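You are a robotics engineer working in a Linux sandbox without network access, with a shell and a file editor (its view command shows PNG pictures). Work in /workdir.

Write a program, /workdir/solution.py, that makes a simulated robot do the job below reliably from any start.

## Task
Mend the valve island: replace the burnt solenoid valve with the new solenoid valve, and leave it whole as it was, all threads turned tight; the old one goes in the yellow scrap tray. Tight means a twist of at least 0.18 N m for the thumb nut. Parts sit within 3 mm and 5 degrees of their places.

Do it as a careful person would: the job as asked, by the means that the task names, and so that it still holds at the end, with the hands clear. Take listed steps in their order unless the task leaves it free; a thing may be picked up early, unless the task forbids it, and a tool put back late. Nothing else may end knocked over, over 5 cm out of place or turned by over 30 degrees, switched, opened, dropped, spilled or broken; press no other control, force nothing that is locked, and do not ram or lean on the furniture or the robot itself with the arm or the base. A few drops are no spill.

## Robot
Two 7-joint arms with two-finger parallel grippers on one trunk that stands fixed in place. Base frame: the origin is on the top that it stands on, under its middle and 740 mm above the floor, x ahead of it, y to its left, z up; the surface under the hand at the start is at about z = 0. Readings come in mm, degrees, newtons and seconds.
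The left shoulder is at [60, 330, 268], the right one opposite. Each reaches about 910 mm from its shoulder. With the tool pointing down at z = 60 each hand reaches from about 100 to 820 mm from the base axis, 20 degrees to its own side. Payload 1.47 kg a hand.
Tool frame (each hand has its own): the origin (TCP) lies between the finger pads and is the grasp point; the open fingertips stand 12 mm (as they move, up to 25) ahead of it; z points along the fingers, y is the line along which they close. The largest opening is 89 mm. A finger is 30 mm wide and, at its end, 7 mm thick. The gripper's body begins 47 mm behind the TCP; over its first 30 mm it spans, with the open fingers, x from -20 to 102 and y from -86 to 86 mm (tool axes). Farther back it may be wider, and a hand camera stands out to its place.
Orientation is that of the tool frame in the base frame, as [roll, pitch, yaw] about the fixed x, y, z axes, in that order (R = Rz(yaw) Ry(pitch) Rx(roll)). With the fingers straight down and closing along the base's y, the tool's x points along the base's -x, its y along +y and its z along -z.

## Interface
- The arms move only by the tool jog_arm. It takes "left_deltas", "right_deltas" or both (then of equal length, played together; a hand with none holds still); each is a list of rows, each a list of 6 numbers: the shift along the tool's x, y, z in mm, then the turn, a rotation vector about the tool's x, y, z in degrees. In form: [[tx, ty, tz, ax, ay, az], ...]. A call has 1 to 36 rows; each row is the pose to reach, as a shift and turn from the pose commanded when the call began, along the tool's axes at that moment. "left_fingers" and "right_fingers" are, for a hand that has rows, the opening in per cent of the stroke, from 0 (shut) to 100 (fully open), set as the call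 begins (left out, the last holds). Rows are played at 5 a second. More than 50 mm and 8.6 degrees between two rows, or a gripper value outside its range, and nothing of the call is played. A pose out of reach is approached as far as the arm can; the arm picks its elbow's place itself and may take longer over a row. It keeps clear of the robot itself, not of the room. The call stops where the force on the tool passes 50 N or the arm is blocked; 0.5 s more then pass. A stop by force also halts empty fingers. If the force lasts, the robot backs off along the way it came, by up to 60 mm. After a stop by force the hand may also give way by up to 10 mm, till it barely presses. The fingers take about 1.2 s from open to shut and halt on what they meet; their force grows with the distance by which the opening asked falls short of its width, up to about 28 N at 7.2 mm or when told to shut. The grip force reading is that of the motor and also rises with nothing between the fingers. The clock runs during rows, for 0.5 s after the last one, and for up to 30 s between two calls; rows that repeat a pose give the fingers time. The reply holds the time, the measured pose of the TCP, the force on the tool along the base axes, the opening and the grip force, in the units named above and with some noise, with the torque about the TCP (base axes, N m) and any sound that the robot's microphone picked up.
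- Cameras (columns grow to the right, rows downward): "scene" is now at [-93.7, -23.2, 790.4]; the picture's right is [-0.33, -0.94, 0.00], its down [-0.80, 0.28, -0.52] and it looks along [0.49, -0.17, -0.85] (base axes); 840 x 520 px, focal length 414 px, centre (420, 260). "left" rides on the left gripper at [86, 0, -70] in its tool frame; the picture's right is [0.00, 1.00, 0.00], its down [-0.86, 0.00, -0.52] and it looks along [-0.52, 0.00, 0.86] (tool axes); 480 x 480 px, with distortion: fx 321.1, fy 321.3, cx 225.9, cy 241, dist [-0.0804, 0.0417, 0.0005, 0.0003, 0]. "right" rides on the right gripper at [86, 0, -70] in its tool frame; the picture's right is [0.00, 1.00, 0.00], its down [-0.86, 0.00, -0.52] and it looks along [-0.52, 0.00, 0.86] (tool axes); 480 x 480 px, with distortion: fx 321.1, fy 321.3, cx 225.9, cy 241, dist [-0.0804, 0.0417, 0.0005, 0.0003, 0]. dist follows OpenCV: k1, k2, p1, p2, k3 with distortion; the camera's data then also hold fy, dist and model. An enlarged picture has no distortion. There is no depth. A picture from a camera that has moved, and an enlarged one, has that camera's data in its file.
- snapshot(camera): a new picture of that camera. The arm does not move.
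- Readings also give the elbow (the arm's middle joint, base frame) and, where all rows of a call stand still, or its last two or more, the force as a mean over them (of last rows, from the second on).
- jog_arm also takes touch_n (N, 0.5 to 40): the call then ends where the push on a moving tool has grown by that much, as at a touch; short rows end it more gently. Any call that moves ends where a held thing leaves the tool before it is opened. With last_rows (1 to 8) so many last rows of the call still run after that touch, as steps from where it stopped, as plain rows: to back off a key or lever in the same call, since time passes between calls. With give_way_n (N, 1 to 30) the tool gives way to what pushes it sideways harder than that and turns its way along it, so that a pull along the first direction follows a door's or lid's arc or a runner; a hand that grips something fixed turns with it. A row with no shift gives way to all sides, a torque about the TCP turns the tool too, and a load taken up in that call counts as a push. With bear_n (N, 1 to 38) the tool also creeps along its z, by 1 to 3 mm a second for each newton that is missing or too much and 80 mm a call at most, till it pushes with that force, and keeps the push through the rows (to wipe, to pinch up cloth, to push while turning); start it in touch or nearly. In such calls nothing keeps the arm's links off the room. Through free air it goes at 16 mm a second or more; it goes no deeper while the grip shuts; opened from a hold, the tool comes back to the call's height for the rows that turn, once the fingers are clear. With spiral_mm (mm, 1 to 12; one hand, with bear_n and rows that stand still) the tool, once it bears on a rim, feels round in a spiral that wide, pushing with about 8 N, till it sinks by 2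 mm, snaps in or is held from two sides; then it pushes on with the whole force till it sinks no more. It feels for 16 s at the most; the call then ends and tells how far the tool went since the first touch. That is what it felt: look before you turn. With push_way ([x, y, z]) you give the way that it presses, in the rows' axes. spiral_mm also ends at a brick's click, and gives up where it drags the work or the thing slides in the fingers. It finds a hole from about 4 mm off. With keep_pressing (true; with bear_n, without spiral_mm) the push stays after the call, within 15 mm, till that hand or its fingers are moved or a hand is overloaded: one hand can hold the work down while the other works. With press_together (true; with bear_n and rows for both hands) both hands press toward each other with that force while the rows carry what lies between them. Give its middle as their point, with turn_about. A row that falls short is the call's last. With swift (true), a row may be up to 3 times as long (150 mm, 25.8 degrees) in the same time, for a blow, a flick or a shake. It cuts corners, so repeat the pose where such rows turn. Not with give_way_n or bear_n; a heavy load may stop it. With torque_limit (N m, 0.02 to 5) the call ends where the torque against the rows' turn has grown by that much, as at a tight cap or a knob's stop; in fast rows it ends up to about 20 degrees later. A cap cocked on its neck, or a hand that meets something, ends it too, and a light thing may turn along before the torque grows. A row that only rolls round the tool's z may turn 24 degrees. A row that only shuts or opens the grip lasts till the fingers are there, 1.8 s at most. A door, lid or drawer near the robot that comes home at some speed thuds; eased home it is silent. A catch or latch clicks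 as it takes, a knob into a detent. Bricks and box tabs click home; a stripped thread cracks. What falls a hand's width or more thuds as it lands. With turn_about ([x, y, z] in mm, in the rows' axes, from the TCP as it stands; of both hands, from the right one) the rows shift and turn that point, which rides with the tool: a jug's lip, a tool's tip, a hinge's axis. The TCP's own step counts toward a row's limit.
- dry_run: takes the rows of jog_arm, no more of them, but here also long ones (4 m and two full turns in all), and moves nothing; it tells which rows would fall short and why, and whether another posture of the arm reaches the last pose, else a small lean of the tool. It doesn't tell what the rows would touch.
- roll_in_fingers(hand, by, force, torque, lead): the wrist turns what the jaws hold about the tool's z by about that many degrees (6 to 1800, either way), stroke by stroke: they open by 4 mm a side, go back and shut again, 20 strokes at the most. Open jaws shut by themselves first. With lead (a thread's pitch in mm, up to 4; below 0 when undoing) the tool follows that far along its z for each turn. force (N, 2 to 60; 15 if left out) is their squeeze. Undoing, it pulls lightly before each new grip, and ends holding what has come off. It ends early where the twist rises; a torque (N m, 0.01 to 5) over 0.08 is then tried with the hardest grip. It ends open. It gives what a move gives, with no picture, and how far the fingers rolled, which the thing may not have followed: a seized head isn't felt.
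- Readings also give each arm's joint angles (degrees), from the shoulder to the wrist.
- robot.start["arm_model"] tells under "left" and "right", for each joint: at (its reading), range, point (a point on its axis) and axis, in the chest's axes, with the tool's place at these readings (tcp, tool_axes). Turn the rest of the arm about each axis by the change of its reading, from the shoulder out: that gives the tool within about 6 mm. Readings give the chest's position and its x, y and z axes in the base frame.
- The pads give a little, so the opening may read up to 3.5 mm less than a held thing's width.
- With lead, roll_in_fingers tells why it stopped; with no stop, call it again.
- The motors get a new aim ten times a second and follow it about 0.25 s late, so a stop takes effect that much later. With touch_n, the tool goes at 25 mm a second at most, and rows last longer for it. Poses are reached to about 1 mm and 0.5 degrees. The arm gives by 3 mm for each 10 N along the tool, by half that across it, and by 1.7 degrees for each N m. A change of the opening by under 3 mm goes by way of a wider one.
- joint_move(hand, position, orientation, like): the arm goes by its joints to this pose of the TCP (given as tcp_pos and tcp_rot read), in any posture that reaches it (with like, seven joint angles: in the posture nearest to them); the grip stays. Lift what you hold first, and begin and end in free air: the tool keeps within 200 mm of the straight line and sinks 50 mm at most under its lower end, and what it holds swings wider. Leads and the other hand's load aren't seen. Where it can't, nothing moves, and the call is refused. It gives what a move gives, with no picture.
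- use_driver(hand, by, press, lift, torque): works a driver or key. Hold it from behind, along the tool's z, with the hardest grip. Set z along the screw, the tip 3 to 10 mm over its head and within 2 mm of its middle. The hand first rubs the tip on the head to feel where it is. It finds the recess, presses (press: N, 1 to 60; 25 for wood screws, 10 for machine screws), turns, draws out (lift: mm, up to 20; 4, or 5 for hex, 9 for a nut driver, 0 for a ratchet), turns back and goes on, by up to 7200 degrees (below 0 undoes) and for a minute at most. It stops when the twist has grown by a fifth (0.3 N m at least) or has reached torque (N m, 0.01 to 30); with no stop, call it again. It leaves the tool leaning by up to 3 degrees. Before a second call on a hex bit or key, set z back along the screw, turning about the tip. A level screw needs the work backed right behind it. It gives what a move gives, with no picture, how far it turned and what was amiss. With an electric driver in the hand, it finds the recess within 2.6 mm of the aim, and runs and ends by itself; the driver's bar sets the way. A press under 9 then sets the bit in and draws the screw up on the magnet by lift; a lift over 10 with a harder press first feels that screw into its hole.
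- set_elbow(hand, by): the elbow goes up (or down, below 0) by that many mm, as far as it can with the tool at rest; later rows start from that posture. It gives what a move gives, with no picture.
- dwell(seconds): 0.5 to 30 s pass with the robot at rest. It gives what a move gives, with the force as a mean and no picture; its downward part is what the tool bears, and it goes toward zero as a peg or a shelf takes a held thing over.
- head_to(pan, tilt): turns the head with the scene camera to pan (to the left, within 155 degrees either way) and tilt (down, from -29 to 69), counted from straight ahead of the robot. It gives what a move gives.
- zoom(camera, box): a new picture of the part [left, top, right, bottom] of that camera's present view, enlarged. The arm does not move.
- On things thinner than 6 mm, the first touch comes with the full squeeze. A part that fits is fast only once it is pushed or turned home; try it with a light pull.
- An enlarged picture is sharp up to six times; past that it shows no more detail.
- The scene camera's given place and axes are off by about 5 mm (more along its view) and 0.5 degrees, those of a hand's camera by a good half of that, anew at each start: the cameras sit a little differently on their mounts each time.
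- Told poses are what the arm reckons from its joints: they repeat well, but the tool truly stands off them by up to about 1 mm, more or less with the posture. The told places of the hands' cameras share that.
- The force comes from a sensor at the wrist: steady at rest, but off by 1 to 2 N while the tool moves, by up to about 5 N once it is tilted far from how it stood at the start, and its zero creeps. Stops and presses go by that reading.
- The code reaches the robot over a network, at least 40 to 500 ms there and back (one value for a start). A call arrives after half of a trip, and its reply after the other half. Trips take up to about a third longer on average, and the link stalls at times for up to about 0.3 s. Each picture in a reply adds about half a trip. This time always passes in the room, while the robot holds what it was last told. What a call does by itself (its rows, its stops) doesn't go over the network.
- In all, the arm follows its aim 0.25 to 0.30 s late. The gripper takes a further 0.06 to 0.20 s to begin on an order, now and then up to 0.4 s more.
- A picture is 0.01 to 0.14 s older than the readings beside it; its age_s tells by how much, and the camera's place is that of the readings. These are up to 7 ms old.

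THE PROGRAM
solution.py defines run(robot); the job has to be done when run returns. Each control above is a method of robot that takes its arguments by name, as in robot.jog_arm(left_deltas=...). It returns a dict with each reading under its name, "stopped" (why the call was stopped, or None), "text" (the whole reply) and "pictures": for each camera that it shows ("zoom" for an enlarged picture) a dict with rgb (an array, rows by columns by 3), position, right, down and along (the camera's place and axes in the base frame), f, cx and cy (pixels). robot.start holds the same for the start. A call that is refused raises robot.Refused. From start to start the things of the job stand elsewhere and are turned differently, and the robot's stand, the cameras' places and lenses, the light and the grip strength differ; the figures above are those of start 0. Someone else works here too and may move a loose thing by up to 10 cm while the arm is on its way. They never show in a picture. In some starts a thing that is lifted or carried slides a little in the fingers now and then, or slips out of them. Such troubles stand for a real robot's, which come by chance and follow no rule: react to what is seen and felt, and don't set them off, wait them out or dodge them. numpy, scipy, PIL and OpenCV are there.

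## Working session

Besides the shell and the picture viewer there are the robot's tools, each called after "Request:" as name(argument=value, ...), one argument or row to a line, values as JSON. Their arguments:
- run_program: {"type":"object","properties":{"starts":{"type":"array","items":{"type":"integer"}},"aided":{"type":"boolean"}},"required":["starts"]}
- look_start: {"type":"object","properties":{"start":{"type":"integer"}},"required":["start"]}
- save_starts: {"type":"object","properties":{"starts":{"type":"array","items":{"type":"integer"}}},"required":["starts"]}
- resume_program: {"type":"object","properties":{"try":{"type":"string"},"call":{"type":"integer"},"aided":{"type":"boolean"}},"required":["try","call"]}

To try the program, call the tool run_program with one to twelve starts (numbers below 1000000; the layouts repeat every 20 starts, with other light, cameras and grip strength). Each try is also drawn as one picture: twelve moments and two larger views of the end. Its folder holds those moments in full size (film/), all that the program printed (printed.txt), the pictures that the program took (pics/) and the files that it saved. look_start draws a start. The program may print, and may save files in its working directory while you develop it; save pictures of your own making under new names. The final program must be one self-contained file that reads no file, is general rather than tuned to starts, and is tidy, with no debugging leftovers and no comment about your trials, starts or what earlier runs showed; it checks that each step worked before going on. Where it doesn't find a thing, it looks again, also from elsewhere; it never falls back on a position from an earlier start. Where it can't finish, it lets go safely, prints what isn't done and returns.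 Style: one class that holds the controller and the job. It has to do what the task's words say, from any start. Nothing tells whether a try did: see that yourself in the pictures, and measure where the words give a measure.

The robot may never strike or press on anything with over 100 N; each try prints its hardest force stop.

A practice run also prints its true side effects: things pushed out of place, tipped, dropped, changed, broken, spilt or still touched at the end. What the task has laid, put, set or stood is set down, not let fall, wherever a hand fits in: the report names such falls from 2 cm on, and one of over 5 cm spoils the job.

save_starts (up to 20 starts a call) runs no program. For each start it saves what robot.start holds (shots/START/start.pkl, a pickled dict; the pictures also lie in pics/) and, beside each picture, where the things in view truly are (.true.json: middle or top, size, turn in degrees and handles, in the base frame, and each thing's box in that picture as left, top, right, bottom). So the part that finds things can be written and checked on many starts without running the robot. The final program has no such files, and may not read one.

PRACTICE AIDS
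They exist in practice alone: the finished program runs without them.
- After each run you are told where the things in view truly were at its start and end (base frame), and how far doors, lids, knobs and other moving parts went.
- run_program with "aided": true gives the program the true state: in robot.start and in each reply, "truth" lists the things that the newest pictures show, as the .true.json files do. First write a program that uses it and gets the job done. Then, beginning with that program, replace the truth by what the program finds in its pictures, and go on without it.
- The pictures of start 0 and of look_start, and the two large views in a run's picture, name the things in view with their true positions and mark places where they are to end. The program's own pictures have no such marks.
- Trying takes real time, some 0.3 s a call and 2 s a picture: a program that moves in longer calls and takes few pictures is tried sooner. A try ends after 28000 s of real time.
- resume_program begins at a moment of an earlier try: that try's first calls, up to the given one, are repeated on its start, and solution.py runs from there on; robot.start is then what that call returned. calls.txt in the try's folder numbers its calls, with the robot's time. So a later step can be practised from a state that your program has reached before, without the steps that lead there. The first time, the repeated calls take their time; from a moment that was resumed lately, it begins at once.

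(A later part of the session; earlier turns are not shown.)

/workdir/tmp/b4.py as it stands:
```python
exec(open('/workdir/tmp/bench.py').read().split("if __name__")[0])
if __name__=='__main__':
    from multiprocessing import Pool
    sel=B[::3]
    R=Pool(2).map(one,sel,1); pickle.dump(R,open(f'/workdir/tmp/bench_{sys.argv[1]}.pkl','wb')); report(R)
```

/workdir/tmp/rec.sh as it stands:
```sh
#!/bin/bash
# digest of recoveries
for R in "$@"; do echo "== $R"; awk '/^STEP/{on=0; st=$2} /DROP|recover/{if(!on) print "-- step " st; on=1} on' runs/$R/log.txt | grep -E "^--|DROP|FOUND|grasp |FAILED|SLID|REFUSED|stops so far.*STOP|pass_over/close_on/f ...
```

```bash
cd /workdir; cat src/b_motion.py src/c_vision.py
```

```text
    # ------------------------------------------------------------------ moving

    def call(self, control, **arguments):
        reply = getattr(self.robot, control)(**arguments)
        self.reading.update(reply)
        return reply

    def read(self, name, hand=None):
        return np.array(self.reading[f"{hand or self.hand}_{name}"], float)

    def tool(self, hand=None):
        """The measured pose of a hand."""
        pose = frame(*self.read("tcp_pos", hand))
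        pose[:3, :3] = Rotation.from_euler("xyz", self.read("tcp_rot", hand), degrees=True).as_matrix()
        return pose

    def rows(self, poses):
        return {self.hand + "_deltas": [unframe(inv(self.aim[self.hand]) @ pose).tolist() for pose in poses]}

    def play(self, poses, opening=None, **options):
        """Take the tool through these poses, with the fingers at an opening. Tells whether it got to the last."""
        if opening is not None:
            options[self.hand + "_fingers"] = float(np.clip((opening + 0.6) / 0.9, 0, 100)) if opening else 0
        for first in range(0, len(poses), 36):
            part = poses[first:first + 36]
            reply = self.call("jog_arm", **self.rows(part), **options)
            short = reply["stopped"] or "out of reach" in reply["text"]
            self.aim[self.hand] = self.tool() if short or "bear_n" in options else part[-1]
            self.check_held()
            if short:
                return False
        return True

    def line(self, goal, step=40.0):
        start = self.aim[self.hand]
        way = unframe(inv(start) @ goal)
        count = int(max(norm(way[:3]) / step, norm(way[3:]) / 8)) + 1
        return [start @ frame(*way * share) for share in np.arange(1, count + 1) / count]

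    def move(self, goal, step=40.0, opening=None):
        """Go straight to a pose through free air. Tells whether the arm reaches it."""
        there = self.play(self.line(goal, step) + [goal], opening)
        if self.reading["stopped"]:
            raise InterruptedError("The hand met something on its way.")
        return there

    def feel(self, by, force, step=2.0):
        """Go up or down until the push has grown by a force. Tells whether it has."""
        start = self.aim[self.hand]
        goal = backed(start, by)
        if self.play(self.line(goal, step) + [goal], touch_n=force):
            return False
        self.aim[self.hand] = backed(start, (self.tool() - start)[:3, 3] @ (goal - start)[:3, 3] / by)
        return True

    def weigh(self, pose):
        """Go to a pose close by, and tell the upward force on the tool at rest there."""
        self.play(self.line(pose, 2.0) + [pose] * 3)
        return self.read("ft_force")[2]

    def fingers(self, opening):
        self.play([self.aim[self.hand]], opening)

    def check_held(self):
        stop = str(self.reading.get("stopped"))
        if self.held and ("left the tool" in stop or self.read("opening") < max(self.width - 5, self.width / 2)):
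            name, self.held = self.held, None
            self.lies[name] = landed(SHAPES[name], self.tool() @ self.grip)
            raise InterruptedError(f"The {name} slipped out of the fingers.")

    def ways(self, start, angles, goal):
        """The clear ways from a pose and its posture to a goal, lowest first: straight up, by the joints, straight down.

        Each is given as the poses before and after the move by the joints, and the posture after it.
        """
        final = self.posture(self.hand, goal)
        for height in (0, 70, 95, 115, 135, 160, 200, 260, 340, 450) if final is not None else ():
            first, last = (raised(pose, max(0.0, height - pose[2, 3])) for pose in (start, goal))
            ends = self.posture(self.hand, first, angles), self.posture(self.hand, last)
            if (ends[0] is not None and ends[1] is not None
                    and all(self.clearance_in_passing(turn) > (12 if self.held else 6) for turn in np.linspace(*ends, 16))
                    and all(self.clearance_from_robot(self.hand, turn) > 0
                            for turn in np.linspace(ends, (angles, final), 6, endpoint=False).reshape(-1, 7))):
                yield first, last, ends[1]

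    def reach(self, goal, detours=(0.5, 0, 1)):
        """Go to a pose by a clear way, if need be with a detour high in front of the arm. Tells whether there is one."""
        start = self.aim[self.hand]
        for first, last, angles in self.ways(start, self.read("joint angles"), goal):
            if (first[2, 3] <= self.aim[self.hand][2, 3] or self.move(first)) and self.swing(last, angles):
                return last[2, 3] <= goal[2, 3] or self.move(goal)
        for share in detours:
            azimuth = self.azimuth(start) + share * wrap(self.azimuth(goal) - self.azimuth(start))
            hub = frame(*self.base(), rz=azimuth) @ frame(310, 0, 220) @ DOWN
            if self.room(hub) > 12 and any(self.ways(hub, self.posture(self.hand, hub), goal)) and self.reach(hub, ()):
                return self.reach(goal, ())
        return False

    def travel(self, goal):
        if not self.reach(goal):
            raise RuntimeError("there is no clear way for the arm")

    def swing(self, goal, angles):
        """Go to a pose by the joints. Tells whether the robot takes that order."""
        turn = Rotation.from_matrix(goal[:3, :3]).as_euler("xyz", degrees=True)
        try:
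            reply = self.call("joint_move", hand=self.hand, position=goal[:3, 3].tolist(),
                              orientation=turn.tolist(), like=angles.tolist())
        except self.robot.Refused:
            return False
        self.aim[self.hand] = self.tool() if reply["stopped"] else goal
        self.check_held()
        if reply["stopped"]:
            raise InterruptedError("The hand met something on its way.")
        return True

    def park(self, hand):
        """Draw a hand up high toward the place where it began, out of the way and out of the head's view."""
        self.hand = hand
        way = (self.robot.start[hand + "_tcp_pos"] - self.base()) * [1, 1, 0]
        goal = frame(*self.base() + 280 * way / norm(way) + [0, 0, 590])
        if self.lies:
            self.travel(goal @ frame(rz=bearing(way)) @ DOWN)
        else:
            goal[:3, :3] = self.aim[hand][:3, :3]
            self.move(goal, 48)

    # ------------------------------------------------------------------ the arms and the room around them

    def base(self, hand=None):
        return np.array(self.robot.start["arm_model"][hand or self.hand]["point"][0]) * [1, 1, 0]

    def azimuth(self, pose, hand=None):
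        return bearing(pose[:3, 3] - self.base(hand))

    def links(self, hand, angles):
        """The tool's pose, and each joint's place and axis, at these joint angles."""
        arm = self.robot.start["arm_model"][hand]
        pose = frame(*self.robot.start["chest position"])
        places, axes = [], []
        for place, axis, turn in zip(np.array(arm["point"]), np.array(arm["axis"]), angles - arm["at"]):
            places.append(apply(pose, place))
            axes.append(pose[:3, :3] @ axis)
            spin = frame(0, 0, 0, *axis * turn)
            spin[:3, 3] = place - spin[:3, :3] @ place
            pose = pose @ spin
        tool = frame(*arm["tcp"])
        tool[:3, :3] = np.transpose(arm["tool_axes"])
        return pose @ tool, np.array(places), np.array(axes)

    def posture(self, hand, goal, near=None):
        """Joint angles that reach a pose, or None: those nearest to some given ones, else with the elbow on top."""
        arm = self.robot.start["arm_model"][hand]
        sense, azimuth = np.sign(arm["axis"][0][2]), self.azimuth(goal @ frame(z=-200), hand)
        angles = near
        if near is None:
            angles = np.array([sense * azimuth, -20, 0, 130, 0, 70, sense * wrap(azimuth - bearing(goal[:3, 0]))])
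        for _ in range(40):
            tool, places, axes = self.links(hand, angles)
            error = np.r_[(goal - tool)[:3, 3] / 200, np.radians(unframe(goal @ inv(tool))[3:])]
            if norm(error) < 2e-3:
                low, high = np.transpose(arm["range"])
                turned = near is None and abs(angles[6]) > WRIST_TURN + 4
                return None if turned or np.any(angles < low + 2) or np.any(angles > high - 2) else angles
            slopes = np.vstack([np.cross(axes, tool[:3, 3] - places).T / 200, axes.T])
            slopes[:, 2] *= near is not None
            step = slopes.T @ np.linalg.solve(slopes @ slopes.T + 1e-4 * np.eye(6), error)
            angles = angles + np.degrees(step) * min(1.0, 0.3 / np.abs(step).max())
        return None

    def bulk(self, hand, angles, spheres):
        """Spheres that cover an arm: its column, its links, and these ones that ride on the tool."""
        tool, places, axes = self.links(hand, angles)
        shoulder, elbow, wrist = places[1], places[3], places[4]
        column = np.vstack([beads(self.base(hand), shoulder, 55), beads(shoulder, shoulder - 80 * axes[1], 55, 2)])
        links = np.vstack([beads(shoulder - 40 * axes[1], elbow, 62), beads(elbow, wrist, 55, 7)])
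        return column, links, np.c_[apply(tool, spheres[:, :3]), spheres[:, 3]]

    def gaps(self, points, name):
        """How far each point is from a thing."""
        local = apply(inv(self.lies[name]), points)[..., None, :]
        return norm(local - np.clip(local, SOLIDS[name][:, 0], SOLIDS[name][:, 1]), axis=-1).min(-1)

    def clearance_from_robot(self, hand, angles, spheres=gripper(89)):
        """How near an arm with these spheres on its tool comes to the other arm, the head's stand or its own column."""
        other = OTHER[hand]
        column, links, riders = self.bulk(hand, angles, spheres)
        robot = np.vstack([*self.bulk(other, self.read("joint angles", other), gripper(self.read("opening", other))),
                           beads((0, 0, 25), (0, 0, 115), 47, 3),
                           beads((0, 0, 120), self.mount["scene"][:3, 3], 22, 20)])
        return min((norm(mine[:, None, :3] - theirs[:, :3], axis=2) - mine[:, 3:] - theirs[:, 3]).min()
                   for mine, theirs in ((np.vstack([links, riders]), robot), (riders, column)))

    def clearance(self, hand, angles, spheres, without=None):
        """How near such an arm comes to the things, all but one, or to the rest of the robot."""
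        arm = np.vstack(self.bulk(hand, angles, spheres)[1:])
        gaps = [(self.gaps(arm[:, :3], name) - arm[:, 3]).min() for name in self.lies if name != without]
        return min(gaps + [self.clearance_from_robot(hand, angles, spheres)])

    def clearance_in_passing(self, angles):
        """The clearance of the arm in use with what it holds, also from the table."""
        spheres = gripper(self.read("opening"))
        if self.held:
            spheres = np.vstack([spheres, np.pad(apply(self.grip, extent(self.held)), ((0, 0), (0, 1)))])
        return min(self.clearance(self.hand, angles, spheres), lowest(self.links(self.hand, angles)[0], spheres))

    def room(self, pose):
        """The clearance of the arm in use with the tool passing a pose; far below zero if it cannot get there."""
        angles = self.posture(self.hand, pose)
        return -999.0 if angles is None else self.clearance_in_passing(angles)

    def room_to_grip(self, hand, pose, opening, name):
        """The clearance of an arm that has its open fingers round a part."""
        angles = self.posture(hand, pose)
        return -999.0 if angles is None else self.clearance(hand, angles, gripper(opening), name)

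    # ------------------------------------------------------------------ seeing

    @staticmethod
    def lens(picture):
        return {"f": picture["f"], "centre": np.array([picture["cx"], picture["cy"]]),
                "size": np.array(picture["rgb"].shape[1::-1])}

    def carrier(self, camera):
        return self.tool(camera) if camera in HANDS else np.eye(4)

    def note_camera(self, camera, picture):
        pose = frame(*picture["position"])
        axes = np.transpose([picture["right"], picture["down"], picture["along"]])
        pose[:3, :3] = Rotation.from_matrix(axes).as_matrix()
        self.lenses[camera], self.mount[camera] = self.lens(picture), inv(self.carrier(camera)) @ pose

    def make_view(self, picture, camera):
        """A picture with its camera's pose, its colour channels and the fingers in it."""
        rgb = cv2.GaussianBlur(picture["rgb"].astype(np.float32), (0, 0), 1.0)
        tint = rgb / (rgb.mean(2, keepdims=True) + 1)
        greyish = np.ptp(tint, axis=2) < 0.45
        if greyish.mean() > 0.1:
            rgb /= np.maximum(np.median(tint[greyish], axis=0), 0.5)
        r, g, b = rgb.transpose(2, 0, 1)
        top = rgb.max(2) + 20
        light = np.log(rgb.mean(2) + 15)
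        light = (light - np.median(light)) / 0.5
        channels = np.dstack([(np.minimum(r, g) - b) / top / 0.3, (r - np.maximum(g, b)) / top / 0.4,
                              (b - np.maximum(r, (r + g) / 2)) / top / 0.3, light])
        channels[..., :3] = np.maximum(channels[..., :3], 0)
        view = {**self.lens(picture), "camera": self.carrier(camera) @ self.mount[camera],
                "channels": channels.astype(np.float32), "hiding": []}
        if camera in HANDS:
            half = self.read("opening", camera) / 2
            tip = tip_reach(2 * half)
            fingers = [((-16, half, tip - 44), (16, half + 8, tip + 1)), ((-11, half, -60), (11, half + 15, tip - 9)),
                       ((-12, half, -60), (12, half + 50, tip - 38))]
            view["hiding"] = [(self.tool(camera) @ side, np.array(box, float))
                              for side in (np.eye(4), frame(rz=180)) for box in fingers]
        return view

    @staticmethod
    def project(view, points):
        """The pixels of points that are given in the camera's frame."""
        return view["centre"] + view["f"] * points[..., :2] / np.maximum(points[..., 2:], 1.0)

    @staticmethod
    def cast(view, pixels, height):
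        """Where the rays through these pixels come down to a height."""
        flat = (np.asarray(pixels, float) - view["centre"]) / view["f"]
        rays = np.concatenate([flat, np.ones_like(flat[..., :1])], -1) @ view["camera"][:3, :3].T
        eye = view["camera"][:3, 3]
        return eye + rays * (height - eye[2]) / np.minimum(rays[..., 2:], -1e-3)

    @staticmethod
    def sample(view, pixels):
        """The channels at these pixels."""
        flat = pixels.reshape(-1, 2).astype(np.float32)
        count = len(flat)
        flat = np.resize(flat, (count // 512 + 1, 512, 2))
        values = cv2.remap(view["channels"], flat, None, cv2.INTER_LINEAR, borderMode=cv2.BORDER_REPLICATE)
        return values.reshape(-1, 4)[:count].reshape(*pixels.shape[:-1], 4)

    @staticmethod
    def in_picture(view, pixels, margin=3):
        return np.all((pixels > margin) & (pixels < view["size"] - 1 - margin), axis=-1)

    @staticmethod
    def behind(points, eye, box):
        """Which of the points a box hides from the eye, all in the box's frame."""
        way = eye - points
        way[np.abs(way) < 1e-9] = 1e-9
        ends = (box[:, None] - points) / way
        return np.maximum(ends.min(0).max(1), 0) < np.minimum(ends.max(0).min(1), 1)

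    def outline(self, view, shape, pose):
        """Visible points on the outlines of a shape's marks, with their outward normals and hues."""
        to_camera = inv(view["camera"]) @ pose
        eye = inv(to_camera)[:3, 3]
        shape, found = aspect(shape, eye), []
        for index, (hue, points, _) in enumerate(shape):
            seen = apply(to_camera, points)
            if seen[:, 2].min() < 15:
                continue
            pixels = self.project(view, seen)
            hull = cv2.convexHull(pixels.astype(np.float32), returnPoints=False)[:, 0]
            sides = pixels[np.roll(hull, -1)] - pixels[hull]
            lengths = np.maximum(norm(sides, axis=1), 1e-6)
            count = int(np.clip(lengths.sum() / 8, 12, 64))
            dues = np.minimum(lengths, lengths.sum() / 8)
            along = (np.arange(count) + 0.5) * dues.sum() / count
            side = np.searchsorted(np.cumsum(dues), along)
            share = ((along - np.cumsum(dues)[side]) / dues[side] + 1)[:, None]
            places = points[hull[side]] * (1 - share) + points[np.roll(hull, -1)[side]] * share
            normals = sides[side][:, ::-1] * [1, -1] / lengths[side, None]
            found.append(np.c_[places, normals, np.full(count, hue), np.full(count, index)])
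        found = np.vstack(found + [np.zeros((0, 7))])
        places = found[:, :3]
        keep = self.in_picture(view, self.project(view, apply(to_camera, places)))
        for index, (_, points, solid) in enumerate(shape):
            if solid:
                box = np.array([points.min(0) + 0.6, points.max(0) - 0.6])
                keep &= (found[:, 6] == index) | ~self.behind(places, eye, box)
        for place, box in view["hiding"]:
            keep &= ~self.behind(apply(inv(place) @ pose, places), apply(inv(place), view["camera"][:3, 3]), box)
        return places[keep], found[keep, 3:5], found[keep, 5].astype(int)

    def edges(self, view, shape, pose, reach):
        """For each outline point the best edge within reach (mm) of it, and how clear that edge is."""
        places, normals, hues = self.outline(view, shape, pose)
        seen = apply(inv(view["camera"]) @ pose, places)
        pixels = self.project(view, seen)
        scale = view["f"] / seen[:, 2]
        steps = np.linspace(-1, 1, 41)
        offsets = steps * np.maximum(reach * scale, 2.0)[:, None]
        gap = np.maximum(2.0, 0.15 * reach * scale)[:, None]
        inner, outer = (self.sample(view, pixels[:, None] + normals[:, None] * (offsets + sign * gap)[..., None])
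                        for sign in (-1, 1))
        drop = inner - outer
        drop = np.dstack([drop, -drop[..., LIGHT], norm(drop * [0.7, 0.7, 0.7, 1.5], axis=2)])
        drop = drop[np.arange(len(hues)), :, hues]
        strength = np.tanh(np.maximum(drop, 0) / 0.8) * np.exp(-0.7 * steps ** 2)
        peak = strength.argmax(1)
        near = np.abs(offsets - np.take_along_axis(offsets, peak[:, None], 1)) <= 1.5 * gap
        weights = near * np.maximum(drop - 0.6 * np.take_along_axis(drop, peak[:, None], 1), 0) + 1e-9
        offset = (weights * offsets).sum(1) / weights.sum(1)
        return {"places": places, "normals": normals, "hues": hues, "scale": scale, "miss": offset / scale,
                "pixels": pixels + normals * offset[:, None],
                "clear": np.clip(np.take_along_axis(drop, peak[:, None], 1)[:, 0] / 0.3, 0, 1)}

    def fit(self, views, shape, model, spread, reaches):
        """Fit model(x, view) -> (pose of the shape, pose of the camera) to the edges in the views.

        spread is how far each of x is expected to lie from zero. Returns x and the share
        of the outline that the pictures bear out.
        """
        spread = np.array(spread, float)
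        x = np.zeros(len(spread))

        def measure(reach):
            poses = [model(x, view) for view in views]
            return [self.edges({**view, "camera": camera}, shape, pose, reach)
                    for view, (pose, camera) in zip(views, poses)]

        def misfit(x, found, soft):
            rows = []
            for view, edge in zip(views, found):
                pose, camera = model(x, view)
                gap = self.project(view, apply(inv(camera) @ pose, edge["places"])) - edge["pixels"]
                gap = (gap * edge["normals"]).sum(1) / edge["scale"] / soft
                rows.append(edge["clear"] * np.sign(gap) * np.sqrt(np.log1p(gap ** 2)))
            return np.concatenate(rows + [x / spread])

        for reach in reaches:
            x = least_squares(misfit, x, args=(measure(reach), reach / 4), x_scale=spread, max_nfev=12).x
        found = measure(1.5 * reaches[-1])
        borne = np.concatenate([edge["clear"] * (np.abs(edge["miss"]) < 0.8 * reaches[-1]) for edge in found])
        return x, borne.sum() / (len(borne) + 10)

    def fit_pose(self, views, shape, guess, axes, spread, reaches):
        """Refine a pose by shifts along and turns about the given axes; one with no spread is left out."""
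        free = np.flatnonzero(spread)

        def model(x, view):
            return axes @ frame(*x @ np.eye(6)[free]) @ inv(axes) @ guess, view["camera"]

        x, score = self.fit(views, shape, model, np.array(spread)[free], reaches)
        return model(x, views[0])[0], score

    def fit_flat(self, views, shape, guesses, reaches, doubt=0):
        """Refine poses of a shape that may only have been pushed and turned on its support. The best comes first.

        doubt is by how much it may seem higher or lower, to a camera whose true place is not known.
        """
        fits = [self.fit_pose(views, shape, guess, frame(*guess[:3, 3]), (10, 10, doubt, 0, 0, 10), reaches)
                for guess in guesses]
        return sorted(fits, key=lambda fit: -fit[1])

    @staticmethod
    def levelled(view, pose, height):
        """A pose shifted to a height along the camera's view, which is where a camera's place errs most."""
        along = view["camera"][:3, 2]
        return frame(*along * (height - pose[2, 3]) / along[2]) @ pose

    @staticmethod
    def patches(view, hue):
        """The patches of a hue, as (middle, number of pixels)."""
        _, _, stats, middles = cv2.connectedComponentsWithStats((view["channels"][..., hue] > 0.55).astype(np.uint8))
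        return [(middle, count) for middle, count in zip(middles[1:], stats[1:, 4]) if count >= 6]

    def guesses(self, view, shape, rest, around, radius, count):
        """The likeliest poses of a resting shape: one of its coloured marks is laid on a patch of that hue.

        It is turned about that mark till the other marks show their hues, and a plain body its long sides.
        """
        shape = moved(aspect(shape, rest[2, :3]), rest)
        foot = corners(shape)[:, 2].min()
        marks = [(hue, points) for hue, points, _ in shape if hue != ANY and points[:, 2].mean() > foot + 4.5]
        probes = []
        for hue, points in marks:
            middle = points.mean(0)
            spokes = (points - middle)[::max(1, len(points) // 12)]
            outside = spokes * [1, 1, 0] * (1 + 7 / np.maximum(norm(spokes[:, :2], axis=1, keepdims=True), 1))
            weight = np.sqrt(np.ptp(points, axis=0).max()) * (1.0 if hue <= BLUE else 0.3)
            probes.append((hue, middle + np.array([0.4 * spokes, 0.8 * spokes, outside]), weight))
        if shape[0][0] == ANY:
            low, high = shape[0][1].min(0), shape[0][1].max(0)
            rails = [np.linspace((low[0], y, high[2]), (high[0], y, high[2]), 12)
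                     for y in (low[1] + 4, high[1] - 4, low[1] - 5, high[1] + 5)]
            probes.append((ANY, np.array(rails), 3.0))
        anchors = [(hue, points.mean(0), np.prod(np.sort(np.ptp(points, axis=0))[1:]))
                   for hue, points in marks if hue <= BLUE]
        turns = np.arange(0, 360, 1.5)
        spins = Rotation.from_euler("z", turns[:, None], degrees=True).as_matrix()
        ranked = []
        for hue, middle, size in anchors:
            for pixel, pixel_count in self.patches(view, hue) if size > max(size for *_, size in anchors) / 3 else []:
                place = self.cast(view, pixel, middle[2])
                area = pixel_count * (apply(inv(view["camera"]), place)[2] / view["f"]) ** 2
                if not 0.15 < area / size < 3 or norm((place - around)[:2]) > radius + norm(middle[:2]):
                    continue
                origins = place - spins @ middle
                score = np.zeros(len(turns))
                for kind, spots, weight in probes:
                    spots = origins[:, None, None] + np.einsum("tij,knj->tkni", spins, spots)
                    pixels = self.project(view, apply(inv(view["camera"]), spots))
                    value = np.where(self.in_picture(view, pixels)[..., None], self.sample(view, pixels), 0.2)
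                    if kind == ANY:
                        score += weight * np.tanh(norm(np.median(value[:, :2] - value[:, 2:], axis=2), axis=2) / 0.6).mean(1)
                    else:
                        value = np.clip(value[..., min(kind, LIGHT)] * (-1 if kind == DARK else 1), 0, 1)
                        score += weight * value.mean(2) @ [0.5, 0.5, -0.7]
                score[norm((origins - around)[:, :2], axis=1) > radius] = -1
                for _ in range(4):
                    best = score.argmax()
                    if score[best] > 0:
                        ranked.append((score[best], frame(*origins[best], rz=turns[best]) @ rest))
                    score[np.abs(wrap(turns - turns[best])) < 25] = -1
        kept = []
        for _, pose in sorted(ranked, key=lambda entry: -entry[0]):
            if len(kept) < count and all(norm(unframe(inv(other) @ pose)) > 6 for other in kept):
                kept.append(pose)
        return kept
```

```bash
cd /workdir; cat src/d_find.py; cat tmp/x_drop.py
```

```text
    def look(self, name=None, pose=None, margin=12.0, camera=None):
        """A new view from the hand in use or from the head: enlarged round a thing, if one is named."""
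        camera = camera or self.hand
        lens = self.lenses[camera]
        box = np.r_[0, 0, lens["size"]]
        if name:
            seen = apply(inv(self.carrier(camera) @ self.mount[camera]) @ pose, corners(SHAPES[name]))
            pixels = np.clip(self.project(lens, seen), 0, lens["size"])
            half = np.ptp(pixels, axis=0).max() / 2 + margin * lens["f"] / max(seen[:, 2].mean(), 50)
            half = np.clip(half, 45, lens["size"].min() / 2)
            middle = np.clip((pixels.min(0) + pixels.max(0)) / 2, half, lens["size"] - half)
            box = np.r_[middle - half, middle + half]
        reply = self.call("zoom", camera=camera, box=[int(edge) for edge in box])
        view = self.make_view(reply["pictures"]["zoom"], camera)
        if self.held and name != self.held:
            view["hiding"] += [(self.tool() @ self.grip, box + [[-1], [1]]) for box in SOLIDS[self.held]]
        if "manifold" in self.lies:
            view["hiding"].append((self.island, SOLIDS["manifold"][0] + [[1], [-1]]))
        if "tray" in self.lies and name != "tray":
            view["hiding"] += [(self.lies["tray"], wall + [[1], [-1]]) for wall in SOLIDS["tray"][1:]]
        return view

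    # ------------------------------------------------------------------ finding

    def seated(self, name, pose):
        """Whether a part that lies so is in its seat, or on the way into it."""
        if name not in self.homes:
            return False
        offset = inv(self.homes[name]) @ pose
        return norm(offset[:2, 3]) < 4 and -3 < offset[2, 3] < GRIPS[name][2] - 2 and tilt(offset) < 10

    def loose(self, name):
        return name in RESTS and name in self.lies and not self.seated(name, self.lies[name])

    def plausible(self, name, pose):
        """Whether a thing can lie so: in its seat, or on the table or something level, and where no other one is.

        A loose part may have been pushed off, so its place only counts against the nut's twin.
        """
        points = apply(pose, corners(SHAPES[name]))
        others = [other for other in self.lies if other != name]
        foot = points[:, 2].min()
        borne = name == "island" or -4 < foot < 6 or foot > 0 and any(
            self.gaps(points, other).min() < 20 for other in others if other != "leaflet")
        middle = points.mean(0)
        core = middle if name in LONG else (points + middle) / 2
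        free = all(self.gaps(core if other in SLOTS else middle, other).min() > 2 for other in others
                   if not self.loose(other) or {name, other} == set(NUTS))
        return self.seated(name, pose) or borne and free

    def unexplained(self, name, view):
        """A view with the colours wiped out wherever it shows another thing than this one."""
        mask = np.zeros(view["size"][::-1], np.uint8)
        for other in self.lies.keys() - {name}:
            for low, high in SOLIDS[other]:
                seen = apply(inv(view["camera"]) @ self.lies[other], block(low - 3, high + 3))
                if seen[:, 2].min() > 15:
                    cv2.fillConvexPoly(mask, cv2.convexHull(self.project(view, seen).astype(np.int32)), 1)
        return {**view, "channels": view["channels"] * np.float32([[1, 1, 1, 1], [0, 0, 0, 1]])[mask]}

    def conjectures(self, name, view, rests, around, radius, count):
        return [guess for rest in rests for guess in self.guesses(view, SHAPES[name], rest, around, radius, count)
                if self.plausible(name, guess)]

    @staticmethod
    def propped(name, pose):
        """By how much a part's corners stand off the nearest way of lying flat on the table."""
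        return min(np.abs(apply(pose - rest, corners(SHAPES[name]))[:, 2]).max() for rest in RESTS[name])

    def identify(self, name, views, rests, guess, finest):
        """The pose of a thing near a guess that the views bear out best, and how well. Lying flat is the likelier."""
        shape = SHAPES[name]
        reaches = (25, 20, 12, 6, 4) if name == "tray" else (10, 5, 2.5, finest)

        def freed(pose):
            return self.fit_pose(views, shape, pose, pose @ frame(*corners(shape).mean(0)), (8,) * 6, (10,) + reaches)

        shown = views[:2] + [self.unexplained(name, views[-1])] * bool(rests[1:])
        guesses = [pose for view in shown
                   for pose in self.conjectures(name, view, rests, guess[:3, 3], 60, 2 if rests[1:] else 4)]
        if rests[1:] and name in self.homes and norm((guess - self.homes[name])[:2, 3]) < 60:
            guesses += [raised(self.homes[name], by) for by in range(0, GRIPS[name][2] + 1, 5)]
        fits = self.fit_flat(views, shape, [guess] + guesses, reaches)
        if rests[1:]:
            askew = [freed(pose) for pose, _ in fits[:5]]
            askew += [freed(pose) for pose in lookalikes(name, max(askew, key=lambda fit: fit[1])[0])]
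            fits = ([(pose, score - (0.07 if self.propped(name, pose) > 3 else 0.25)) for pose, score in askew]
                    + [(pose, score) for pose, score in fits if self.propped(name, pose) < 0.1])
        return max(fits, key=lambda fit: fit[1] * self.plausible(name, fit[0]))

    def shortlist(self, name, view, rests, near, wrong):
        """The likeliest poses of a thing in a view, but the wrong ones.

        It counts for a pose if its colours belong to no other thing, if it lies on the table, and if it is near another.
        """
        ranked = []
        for bonus, shown in ((0.3, self.unexplained(name, view)), (0, view)):
            guesses = [guess for rest in rests for guess in
                       self.conjectures(name, shown, [rest], self.island[:3, 3], 1000, 30)[:2 if rests[1:] else 8]]
            for pose, score in self.fit_flat([view], SHAPES[name], guesses + [near] * (near is not None), (8, 3)):
                aloft = apply(pose, corners(SHAPES[name]))[:, 2].min() > 6
                far = 0 if near is None else norm((pose - near)[:2, 3])
                ranked.append((score + bonus - 0.1 * aloft - far / 1500, pose))
        kept = list(wrong)
        for _, pose in sorted(ranked, key=lambda entry: -entry[0]):
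            if self.plausible(name, pose) and all(norm((pose - other)[:3, 3]) > 35 for other in kept):
                kept.append(pose)
        return kept[len(wrong):][:6]

    def recognise(self, name, camera, rests=(np.eye(4),), near=None, wrong=()):
        """Look for a thing, and closer at each likely place but the wrong ones. Returns its pose, or None."""
        for guess in self.shortlist(name, self.look(camera=camera), rests, near, wrong):
            pose, score = self.identify(name, [self.look(name, guess, 40, camera)], rests, guess,
                                        1.8 if camera == "scene" else 1.2)
            if score > (0.35 if name == "island" else LIKELY) and self.plausible(name, pose):
                return pose
        return None

    def stations(self, place, height, leans):
        """Poses from which the hand's camera looks down on a place, each from another side."""
        for heading in (0, 120, -120, 60, -60, 180):
            spot = frame(*place[:3, 3] * [1, 1, 0.5], rz=self.azimuth(place) + heading)
            poses = [spot @ frame(ry=-lean) @ frame(z=height) @ DOWN for lean in leans]
            yield from itertools.islice((pose for pose in poses if self.room(pose) > 15), 1)

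    def examine(self, name, rests, guess):
        """Look at a part from several sides to see how it lies. Returns its pose, or None if it is not that part."""
        views = []
        for station in self.stations(guess, 210 if name in LONG else 160, (-10, 10, 35)):
            if len(views) < 3 and self.reach(station):
                views.append(self.look(name, guess, 25))
        if len(views) < 2:
            return guess
        pose, score = self.identify(name, views, rests, guess, 1.0)
        return pose if score > LIKELY else None

    def verify(self, name):
        """From over a loose part, see where it is now. Returns its pose, or None if the picture does not show it."""
        believed = self.lies[name]
        view = self.look(name, believed, 25)
        guesses = ([believed] + lookalikes(name, believed)
                   + self.conjectures(name, view, [frame(*-believed[:2, 3]) @ believed], believed[:3, 3], 110, 3))
        doubt = 0 if self.hand == self.worker else DOUBT
        fits = [self.fit_flat([view], SHAPES[name], [guess], (12, 8, 4, 2.5, 1.5, 0.8), doubt)[0] for guess in guesses]
        pose, score = max(fits[:1] + [(pose, score - 0.1) for pose, score in fits[1:]], key=lambda fit: fit[1])
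        return least_turned(name, self.levelled(view, pose, believed[2, 3]), believed) if score > LIKELY else None

    def viewpoints(self, place):
        """Bring cameras to bear on a place and then on all of the table, naming each when it is ready."""
        if place is not None:
            for station in itertools.islice(self.stations(place, 230, (10, -20, 35)), 3):
                if self.reach(station):
                    yield self.hand
        yield "scene"
        for turn in (0, -50, 50, -100, 100):
            if self.overlook(turn):
                yield self.hand
        self.park(self.hand)
        yield from self.head_round()

    def head_round(self):
        """Turn the head from side to side, beginning where it is, naming its camera each time it is ready."""
        yield "scene"
        for pan in (0, -50, 50, 100, -100):
            self.call("head_to", pan=pan, tilt=58)
            self.note_camera("scene", self.call("snapshot", camera="scene")["pictures"]["scene"])
            yield "scene"

    def overlook(self, turn):
        """Hold the hand's camera high over the table, so far round from the island. Tells whether that is possible."""
        pose = frame(*self.base(), rz=self.azimuth(self.island) + turn) @ frame(330, 0, 310, ry=-20) @ DOWN
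        return self.room(pose) > 20 and self.reach(pose)

    def search(self, name):
        """Find a thing that is not where it was thought to be, or whose place is not known yet."""
        self.use(self.worker)
        last, wrong = self.lies.get(name), []
        rests = [raised(rest, level) for level in LEVELS for rest in RESTS[name]] if name in RESTS else [np.eye(4)]
        for camera in self.viewpoints(last):
            guess = self.recognise(name, camera, rests, last, wrong)
            if guess is None:
                continue
            pose = self.examine(name, rests, guess) if name in RESTS else guess
            if pose is not None:
                self.lies[name] = least_turned(name, pose, last)
                return
            wrong.append(guess)
        raise RuntimeError(f"the {name} is nowhere to be seen")

    def find_island(self):
        for camera in self.head_round():
            pose = self.recognise("island", camera)
            if pose is not None:
                return self.set_island(pose)
        raise RuntimeError("the valve island is nowhere to be seen")

    def set_island(self, pose):
        self.island = self.lies["manifold"] = self.lies["holder"] = pose
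        self.homes = {name: pose @ home for name, home in HOMES.items()}
        self.lies.update(self.homes)

    def find_leaflet(self, view):
        """Find the leaflet that leans behind the island, by its light face against the table."""
        across, up = np.linspace(-200, 200, 14), np.linspace(15, 150, 5)
        rim = np.vstack([np.c_[across, 0 * across, 0 * across, 0 * across, 0 * across, -np.ones(14)]]
                        + [np.c_[0 * up + 210 * side, 0 * up, up, 0 * up + side, 0 * up, 0 * up] for side in (-1, 1)])
        pairs = np.array([rim[:, :3] - 8 * rim[:, 3:], rim[:, :3] + 8 * rim[:, 3:]])
        leans = [frame(rz=turn) @ frame(rx=-27) for turn in range(-30, 31, 3)]
        places = np.array(list(itertools.product(range(-300, 301, 10), range(90, 301, 10), [0])))
        points = np.array([apply(lean, pairs) for lean in leans])[:, None] + places[:, None, None]
        pixels = self.project(view, apply(inv(view["camera"]) @ self.island, points))
        light = self.sample(view, pixels)[..., LIGHT]
        contrast = np.clip(light[:, :, 0] - light[:, :, 1], -0.3, 0.8).mean(2)
        turn, place = np.unravel_index(contrast.argmax(), contrast.shape)
        if contrast.max() > 0.3:
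            guess = self.island @ frame(*places[place]) @ leans[turn]
            self.lies["leaflet"] = self.fit_flat([view], SHAPES["leaflet"], [guess], (12, 8))[0][0]

    def note_table(self, view):
        """Mark the cells that look like the table round the island as bare."""
        seen = apply(inv(view["camera"]), self.cells)
        pixels = self.project(view, seen)
        shown = self.in_picture(view, pixels) & (seen[..., 2] > 50)
        colour = self.sample(view, pixels)
        known = shown & (self.bare if self.bare.any() else np.abs(self.gaps(self.cells, "manifold") - 70) < 40)
        if known.sum() > 30:
            self.bare |= shown & np.all(np.abs(colour - np.median(colour[known], axis=0)) < [0.3, 0.3, 0.3, 0.6], axis=-1)

    def inspect_island(self, turn):
        """Views of the island from several sides, all turned so far, and those in which it was found with its pose there."""
        stations = [(180, -10, 29, 200, "bridge"), (180, 0, 29, 135, "bridge"), (180, -112, 0, 150, NUTS[0]),
                    (90, 0, 20, 190, "bridge"), (-90, 0, 38, 190, "bridge"),
                    (0, 112, 0, 150, NUTS[1]), (0, 0, 29, 135, "bridge"), (0, 10, 29, 200, "bridge")]
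        views, sightings = [], []
        for heading, x, y, z, name in stations:
            station = self.island @ frame(x, y, z, rz=heading + turn) @ DOWN
            if self.room(station) < 8 or not self.reach(station):
                continue
            views.append(self.look(name, self.homes[name], 16 if sightings else 30))
            if name == "bridge":
                guesses = [self.island] + self.guesses(views[-1], SHAPES["island"], np.eye(4), self.island[:3, 3], 70, 2)
                pose, score = self.fit_flat(views[-1:], SHAPES["island"], guesses, (10, 6, 3, 1.5), DOUBT)[0]
                if score > LIKELY:
                    sightings.append((views[-1], pose))
                    pose = self.levelled(views[-1], pose, 0)
                    self.set_island(frame(*(pose - self.island)[:3, 3] / len(sightings)) @ self.island
                                    if sightings[1:] else pose)
        return views, sightings

    def calibrate(self, views, sightings):
        """Work out the island's pose and the hand camera's true place. Tells whether the views bear them out."""
        if len(sightings) < 3:
            return False
        spread, spots = np.array([3, 3, 3, 0.3, 0.3, 0.3, 10, 10, 3]), block((-60, 0, 80), (60, 30, 90))

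        def model(x, view):
            return self.island @ frame(x[6], x[7], rz=x[8]), view["camera"] @ frame(*x[:6])

        def pixels(view, pose, camera):
            return self.project(view, apply(inv(camera) @ pose, spots)).ravel() * 150 / view["f"]

        def misfit(x):
            return np.concatenate([pixels(view, *model(x, view)) - pixels(view, pose, view["camera"])
                                   for view, pose in sightings] + [x / spread])

        rough = least_squares(misfit, 0 * spread, loss="soft_l1").x
        x, score = self.fit(views, SHAPES["island"], lambda x, view: model(x + rough, view), spread, (4, 2.5, 1.5, 0.8, 0.8))
        if score < 0.7:
            return False
        self.mount[self.hand] = self.mount[self.hand] @ frame(*(x + rough)[:6])
        self.set_island(model(x + rough, views[0])[0])
        return True

    def survey(self):
        """Learn where everything is."""
        for hand in HANDS:
            self.park(hand)
        self.find_island()
        self.hand = self.worker = min(HANDS, key=lambda hand: norm(self.base(hand) - self.island[:3, 3]))
        grid = np.mgrid[-600:601:10, -380:161:10, 0:1][..., 0].transpose(1, 2, 0)
        self.cells, self.bare = apply(self.island, grid), np.zeros(grid.shape[:2], bool)
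        view = self.look(camera="scene")
        self.find_leaflet(view)
        self.note_table(view)
        for name in ("new valve", "tray"):
            pose = self.recognise(name, "scene")
            if pose is not None:
                self.lies[name] = pose
        glimpsed = self.island
        if not any(self.calibrate(*self.inspect_island(turn)) for turn in (0, 20, -20)):
            raise RuntimeError("the valve island cannot be measured")
        shift = frame(*(self.island - glimpsed)[:3, 3])
        self.mount["scene"] = shift @ self.mount["scene"]
        self.cells = apply(shift, self.cells)
        self.lies.update({name: shift @ self.lies[name] for name in ("leaflet", "new valve", "tray") if name in self.lies})
        for turn in (-45, 45):
            if self.overlook(turn):
                self.note_table(self.look())
        for name in ("new valve", "tray"):
            if name not in self.lies:
                self.search(name)

    def find_burnt_valve(self):
        """Find the one valve in the row that is not blue, and its seat."""
        self.use(self.worker)
        tops = np.array([[(x + dx, y, 58) for dx in (-5, 0, 5) for y in (-12, -4, 4, 12)] for x in SLOTS.values()])
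        for heading, x in ((0, 0), (180, 0), (0, 30), (180, -30)):
            if not self.reach(self.island @ frame(x, 5, 150, rz=heading) @ DOWN):
                continue
            view = self.look("valve row", self.island)
            row = self.fit_pose([view], SHAPES["valve row"], self.island, self.island, (1, 1, 0, 0, 0, 0), (4, 2.5, 1.5, 0.8))[0]
            blue = np.median(self.sample(view, self.project(view, apply(inv(view["camera"]) @ row, tops)))[..., BLUE], axis=1)
            if np.sum(blue < 0.4 * np.median(blue)) == 1:
                slot = list(SLOTS)[blue.argmin()]
                del self.lies[slot]
                self.lies["burnt valve"] = self.homes["burnt valve"] = self.homes["new valve"] = row @ HOMES[slot]
                return
        raise RuntimeError("no valve looks burnt")



DevBase = Dev
class Dev(DevBase):
    """practice only: lets parts go at random moments to exercise the recovery"""
    SALT, CHANCE, ONLY = 5, 0.35, None
    plan = None
    def carry(s, name, deliver):
        if not hasattr(s, "rng"):
            s.rng = np.random.default_rng([s.SALT, int(abs(s.mount["scene"][0, 3]) * 100)])
        want = s.rng.random() < s.CHANCE and (s.ONLY is None or s.step in s.ONLY)
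        s.plan = min(1.0, s.rng.uniform(0.1, 1.1)) if want else None
        return super().carry(name, deliver)
    def swing(s, goal, angles):
        if s.held and s.plan:
            share, s.plan = s.plan, None
            a = s.read("joint angles") * (1 - share) + angles * share
            super().swing(goal if share == 1 else s.links(s.hand, a)[0], a)
            s.log.write(f"     DROP {s.held} at {s.part(s.tool() @ s.grip)}\n"); print("drop", s.step, s.held)
            s.call("jog_arm", **s.rows([s.aim[s.hand]] * 2), **{s.hand + "_fingers": float(min(100, (s.width + 5) / 0.9))})
            s.call("jog_arm", **s.rows([s.aim[s.hand]]), **{s.hand + "_fingers": 0})
            s.check_held()
        return super().swing(goal, angles)
```

```bash
cd /workdir; W=170 tmp/rec.sh 054_start518 | tail -60; (timeout 500 python3 tmp/b4.py up > tmp/b4_up.txt 2>&1 &) 
```

```text
 ident3 nut at A 0.79 err[-0.4 0.5 -0.5] truetilt180
 FOUND nut at E [430.7 114.5 15. ] z[0. 0. -1.]
 grasp nut at E right hold[-0. 19.1 -11.9] z[0. -0.87 0.5 ] w25 gap22 fit False
 ident3 nut at A 0.69 err[-0.8 0. -0.5] truetilt180
 FOUND nut at E [420.5 123.9 15. ] z[0. -0. -1.]
 grasp nut at E right hold[-9. -0. -11.4] z[0. 0. 1.] w25 gap22 fit False
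 ident3 nut at A 0.72 err[-0.9 0.7 -0.5] truetilt180
 FOUND nut at E [430.3 114.7 15. ] z[0. -0. -1.]
 grasp nut at E right hold[-0. 19.1 -11.9] z[0. -0.87 0.5 ] w25 gap22 fit False
 ident3 nut at A 0.79 err[0. 0.2 -0.5] truetilt180
 FOUND nut at E [511.8 107.1 15. ] z[0. 0. -1.]
 grasp nut at E right hold[0. -19.1 -11.9] z[-0. 0.87 0.5 ] w25 gap22 fit False
 ident3 nut at A 0.79 err[-0.2 0.1 0.6] truetilt90
 FOUND nut at E [491.3 114.3 12.6] z[-0.7 0.72 0. ]
 grasp nut at E right hold[-0. -18.2 26.9] z[0. 0.87 -0.5 ] w25 gap22 fit False
 ident3 nut at A 0.95 err[-0.5 0.8 -0.5] truetilt0
 FOUND nut at E [471.7 124.6 0. ] z[0. 0. 1.]
-- step 4
 DROP bar at [90.9 -52.9 79.7] z[0. 0. 1.]
 ident3 bar 0.85 err[-0.6 -0.7 0. ] truetilt0
 FOUND bar [91.1 -52.1 0. ] z[0. 0. 1.]
 ident3 bridge 0.96 err[-0.3 -0.1 0.1] truetilt0
 FOUND bridge [68.8 -79.8 -0. ] z[0. 0. 1.]
 grasp bar NONE
 ident3 bar 0.85 err[-0.6 0.4 0. ] truetilt0
 FOUND bar [79.8 -48.2 0. ] z[0. 0. 1.]
 grasp bar NONE
 ident3 bar 0.86 err[-0. 0.5 0. ] truetilt0
 FOUND bar [71.9 -45.3 0. ] z[0. 0. 1.]
 grasp bar NONE
 ident3 bar 0.87 err[-0.5 0.3 0. ] truetilt0
 FOUND bar [80.6 -46.2 0. ] z[0. 0. 1.]
 grasp bar NONE
 ident3 bar 0.82 err[-1. -0.1 0. ] truetilt0
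 FOUND bar [68.1 -48.7 0. ] z[0. 0. 1.]
 grasp bar NONE
 ident3 bar 0.80 err[-0.9 -0.1 0. ] truetilt0
 FOUND bar [81.6 -43.8 0. ] z[0. 0. 1.]
 grasp bar NONE
 ident3 bar 0.86 err[-0.4 0.5 0. ] truetilt0
 FOUND bar [70.8 -46. 0. ] z[0. 0. 1.]
 grasp bar NONE
 ident3 bar 0.86 err[-0.4 -0.3 0. ] truetilt0
 FOUND bar [77.8 -46.8 0. ] z[0. 0. 1.]
 grasp bar NONE
 ident3 bar 0.80 err[-0.3 -0.1 0. ] truetilt0
 FOUND bar [65.2 -49.4 0. ] z[0. 0. 1.]
 grasp bar NONE
 ident3 bar 0.83 err[-0.4 0.5 0. ] truetilt0
 FOUND bar [77.2 -43.8 0. ] z[0. 0. 1.]
 grasp bar NONE
 ident3 bar 0.84 err[0. -0.1 0. ] truetilt0
 FOUND bar [68.4 -45.1 0. ] z[0. 0. 1.]
 grasp bar NONE
 ident3 bar 0.86 err[-0.5 -0.1 0. ] truetilt0
 FOUND bar [77.8 -46.5 0. ] z[0. 0. 1.]
 grasp bar NONE
 ident3 bar 0.82 err[-0.3 0.5 0. ] truetilt0
 FOUND bar [66.6 -48.7 0. ] z[0. 0. 1.]
FAILED RuntimeError('the bar cannot be gripped') go:1650 <lambda>:1521 carry:1689 carry:1341 pick:1173
```

```bash
cd /workdir; ls runs/054_start518 | head -30; grep -n "grasp bar NONE" runs/054_start518/log.txt | head -3; awk 'NR>=1' runs/054_start518/log.txt | grep -n -A28 -m1 "grasp bar NONE" | cut -c1-200; cat tmp/st.py
```

```text
calls.txt
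f003.jpg
f004.jpg
f005.jpg
f006.jpg
f007.jpg
f008.jpg
f009.jpg
f011.jpg
f013.jpg
f017.jpg
f021.jpg
f023.jpg
f032.jpg
f035.jpg
f039.jpg
f049.jpg
f070.jpg
f073.jpg
f084.jpg
f107.jpg
f116.jpg
f117.jpg
f123.jpg
f129.jpg
f132.jpg
f139.jpg
f140.jpg
f146.jpg
f155.jpg
415:     grasp bar NONE
441:     grasp bar NONE
465:     grasp bar NONE
415:     grasp bar NONE
416-     cpu 28.6
417-#279 t686 pick/nudge/use/park/travel/reach/swing r  [139.1 -97.5 590.3] h49.1 t0.0 F[0.1 0.4 0.2] Tz0.0 op88.3 
418-#280 t688 pick/nudge/fingers l {'fingers': 0} [-231.8  178.7  590. ] h-134.9 t0.1 F[ 0.6 -0.1 -0.1] Tz0.01 op0.0 
419-#281 t691 pick/nudge/reach/swing l  [ 77.6 -53.2  99. ] h-165.0 t25.1 F[ 1.   0.3 -0.4] Tz0.01 op0.0 
420-#282 t694 pick/nudge/feel l {'touch_n': 3} [ 76.9 -53.3  52.3] h-165.0 t25.0 F[ 0.8  0.1 -0.2] Tz0.01 op0.0 
421-#283 t695 pick/nudge/feel l {'touch_n': 2} [ 77.2 -54.2  49.9] h-165.0 t25.0 F[ 0.5 -0.1  0.1] Tz0.03 op0.0 STOP3 force 
422-#284 t697 pick/nudge l {'bear_n': 4} [ 68.6 -50.7  50. ] h-164.8 t25.6 F[ 4.  -1.1  6.1] Tz0.04 op0.0 
423-#285 t698 pick/nudge/move l  [ 66.  -48.7  99.4] h-165.0 t25.0 F[ 0.6 -0.1 -0.2] Tz0.01 op0.0 
424-#286 t700 pick/nudge/fingers l {'fingers': 99.56} [ 65.9 -48.8  99.2] h-165.0 t25.0 F[ 0.7 -0.3 -0.1] Tz0.03 op88.8 
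425-#287 t704 pick/search/use/park/travel/reach/swing l  [-231.7  178.9  590.3] h4.3 t0.4 F[ 0.1 -0.2 -0.5] Tz0.0 op88.8 
426-#288 t706 pick/search/viewpoints/reach/swing r  [ 72.4 -87.1 226.3] h62.1 t10.1 F[0.1 0.3 0.1] Tz0.01 op88.3 
427-#289 pick/search/recognise/look right [0, 0, 480, 480]
428-     flat bar 0.91 d[-0.2  1.   0.   0.   0.  -0.2] at [ 80. -48.   0.] x[ 1. -0.  0.] z[0. 0. 1.] err[-0.4  0.6  0. ] truetilt0
429-     flat bar 0.91 d[-0.2  1.   0.   0.   0.  -0.2] at [ 80. -48.   0.] x[ 1. -0.  0.] z[0. 0. 1.] err[-0.4  0.6  0. ] truetilt0
430-#290 pick/search/recognise/look right [58, 0, 388, 330]
431-     ident1 bar 0.92 d[-0.1 -0.2  0.   0.   0.   0.1] at [ 79.9 -48.2   0. ] x[ 1. -0.  0.] z[0. 0. 1.] err[-0.5  0.4  0. ] truetilt0
432-     cpu 3.4
433-#291 t714 pick/search/examine/reach/swing r  [ 95.  -14.6 206.5] h64.6 t10.0 F[0.1 0.8 0.3] Tz0.01 op88.3 
434-#292 pick/search/examine/look right [80, 0, 404, 324]
435-#293 t717 pick/search/examine/reach/swing r  [ 43.6 -50.7 206.7] h-175.4 t9.8 F[0.  0.4 0. ] Tz0.0 op88.3 
436-#294 pick/search/examine/look right [72, 0, 394, 322]
437-#295 t722 pick/search/examine/reach/swing r  [100.2 -78.2 207.2] h-55.4 t9.8 F[0.4 0.3 0.3] Tz0.02 op88.3 
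438-#296 pick/search/examine/look right [56, 0, 361, 305]
439-     ident3 bar 0.85 d[ -0.1  -0.1   0.    0.    0.  179.9] at [ 79.8 -48.2   0. ] x[-1.  0.  0.] z[0. 0. 1.] err[-0.6  0.4  0. ] truetilt0
440-     FOUND bar [ 79.8 -48.2   0. ] x[ 1. -0.  0.] z[0. 0. 1.]
441-     grasp bar NONE
442-     cpu 11.4
443-#297 t736 pick/nudge/fingers r {'fingers': 0} [100.2 -78.2 207.1] h-55.3 t9.8 F[0.4 0.2 0.5] Tz0.02 op0.0 
exec(open('/workdir/tmp/vt.py').read())
import re
def state(run,step):
    s=ValveIslandMender(FakeRobot(0)); st=pickle.load(open(f'/workdir/runs/{run}/state{step}.pkl','rb'))
    s.robot.start=st.pop('start'); s.reading=st.pop('was'); s.__dict__.update(st)
    return s
```

```bash
cd /workdir; ls runs/054_start518/film | tail -4; ls runs/054_start518/*.png
```

```text
08_804s.png
09_939s.png
10_1107s.png
11_1231s.png
runs/054_start518/film.png
```

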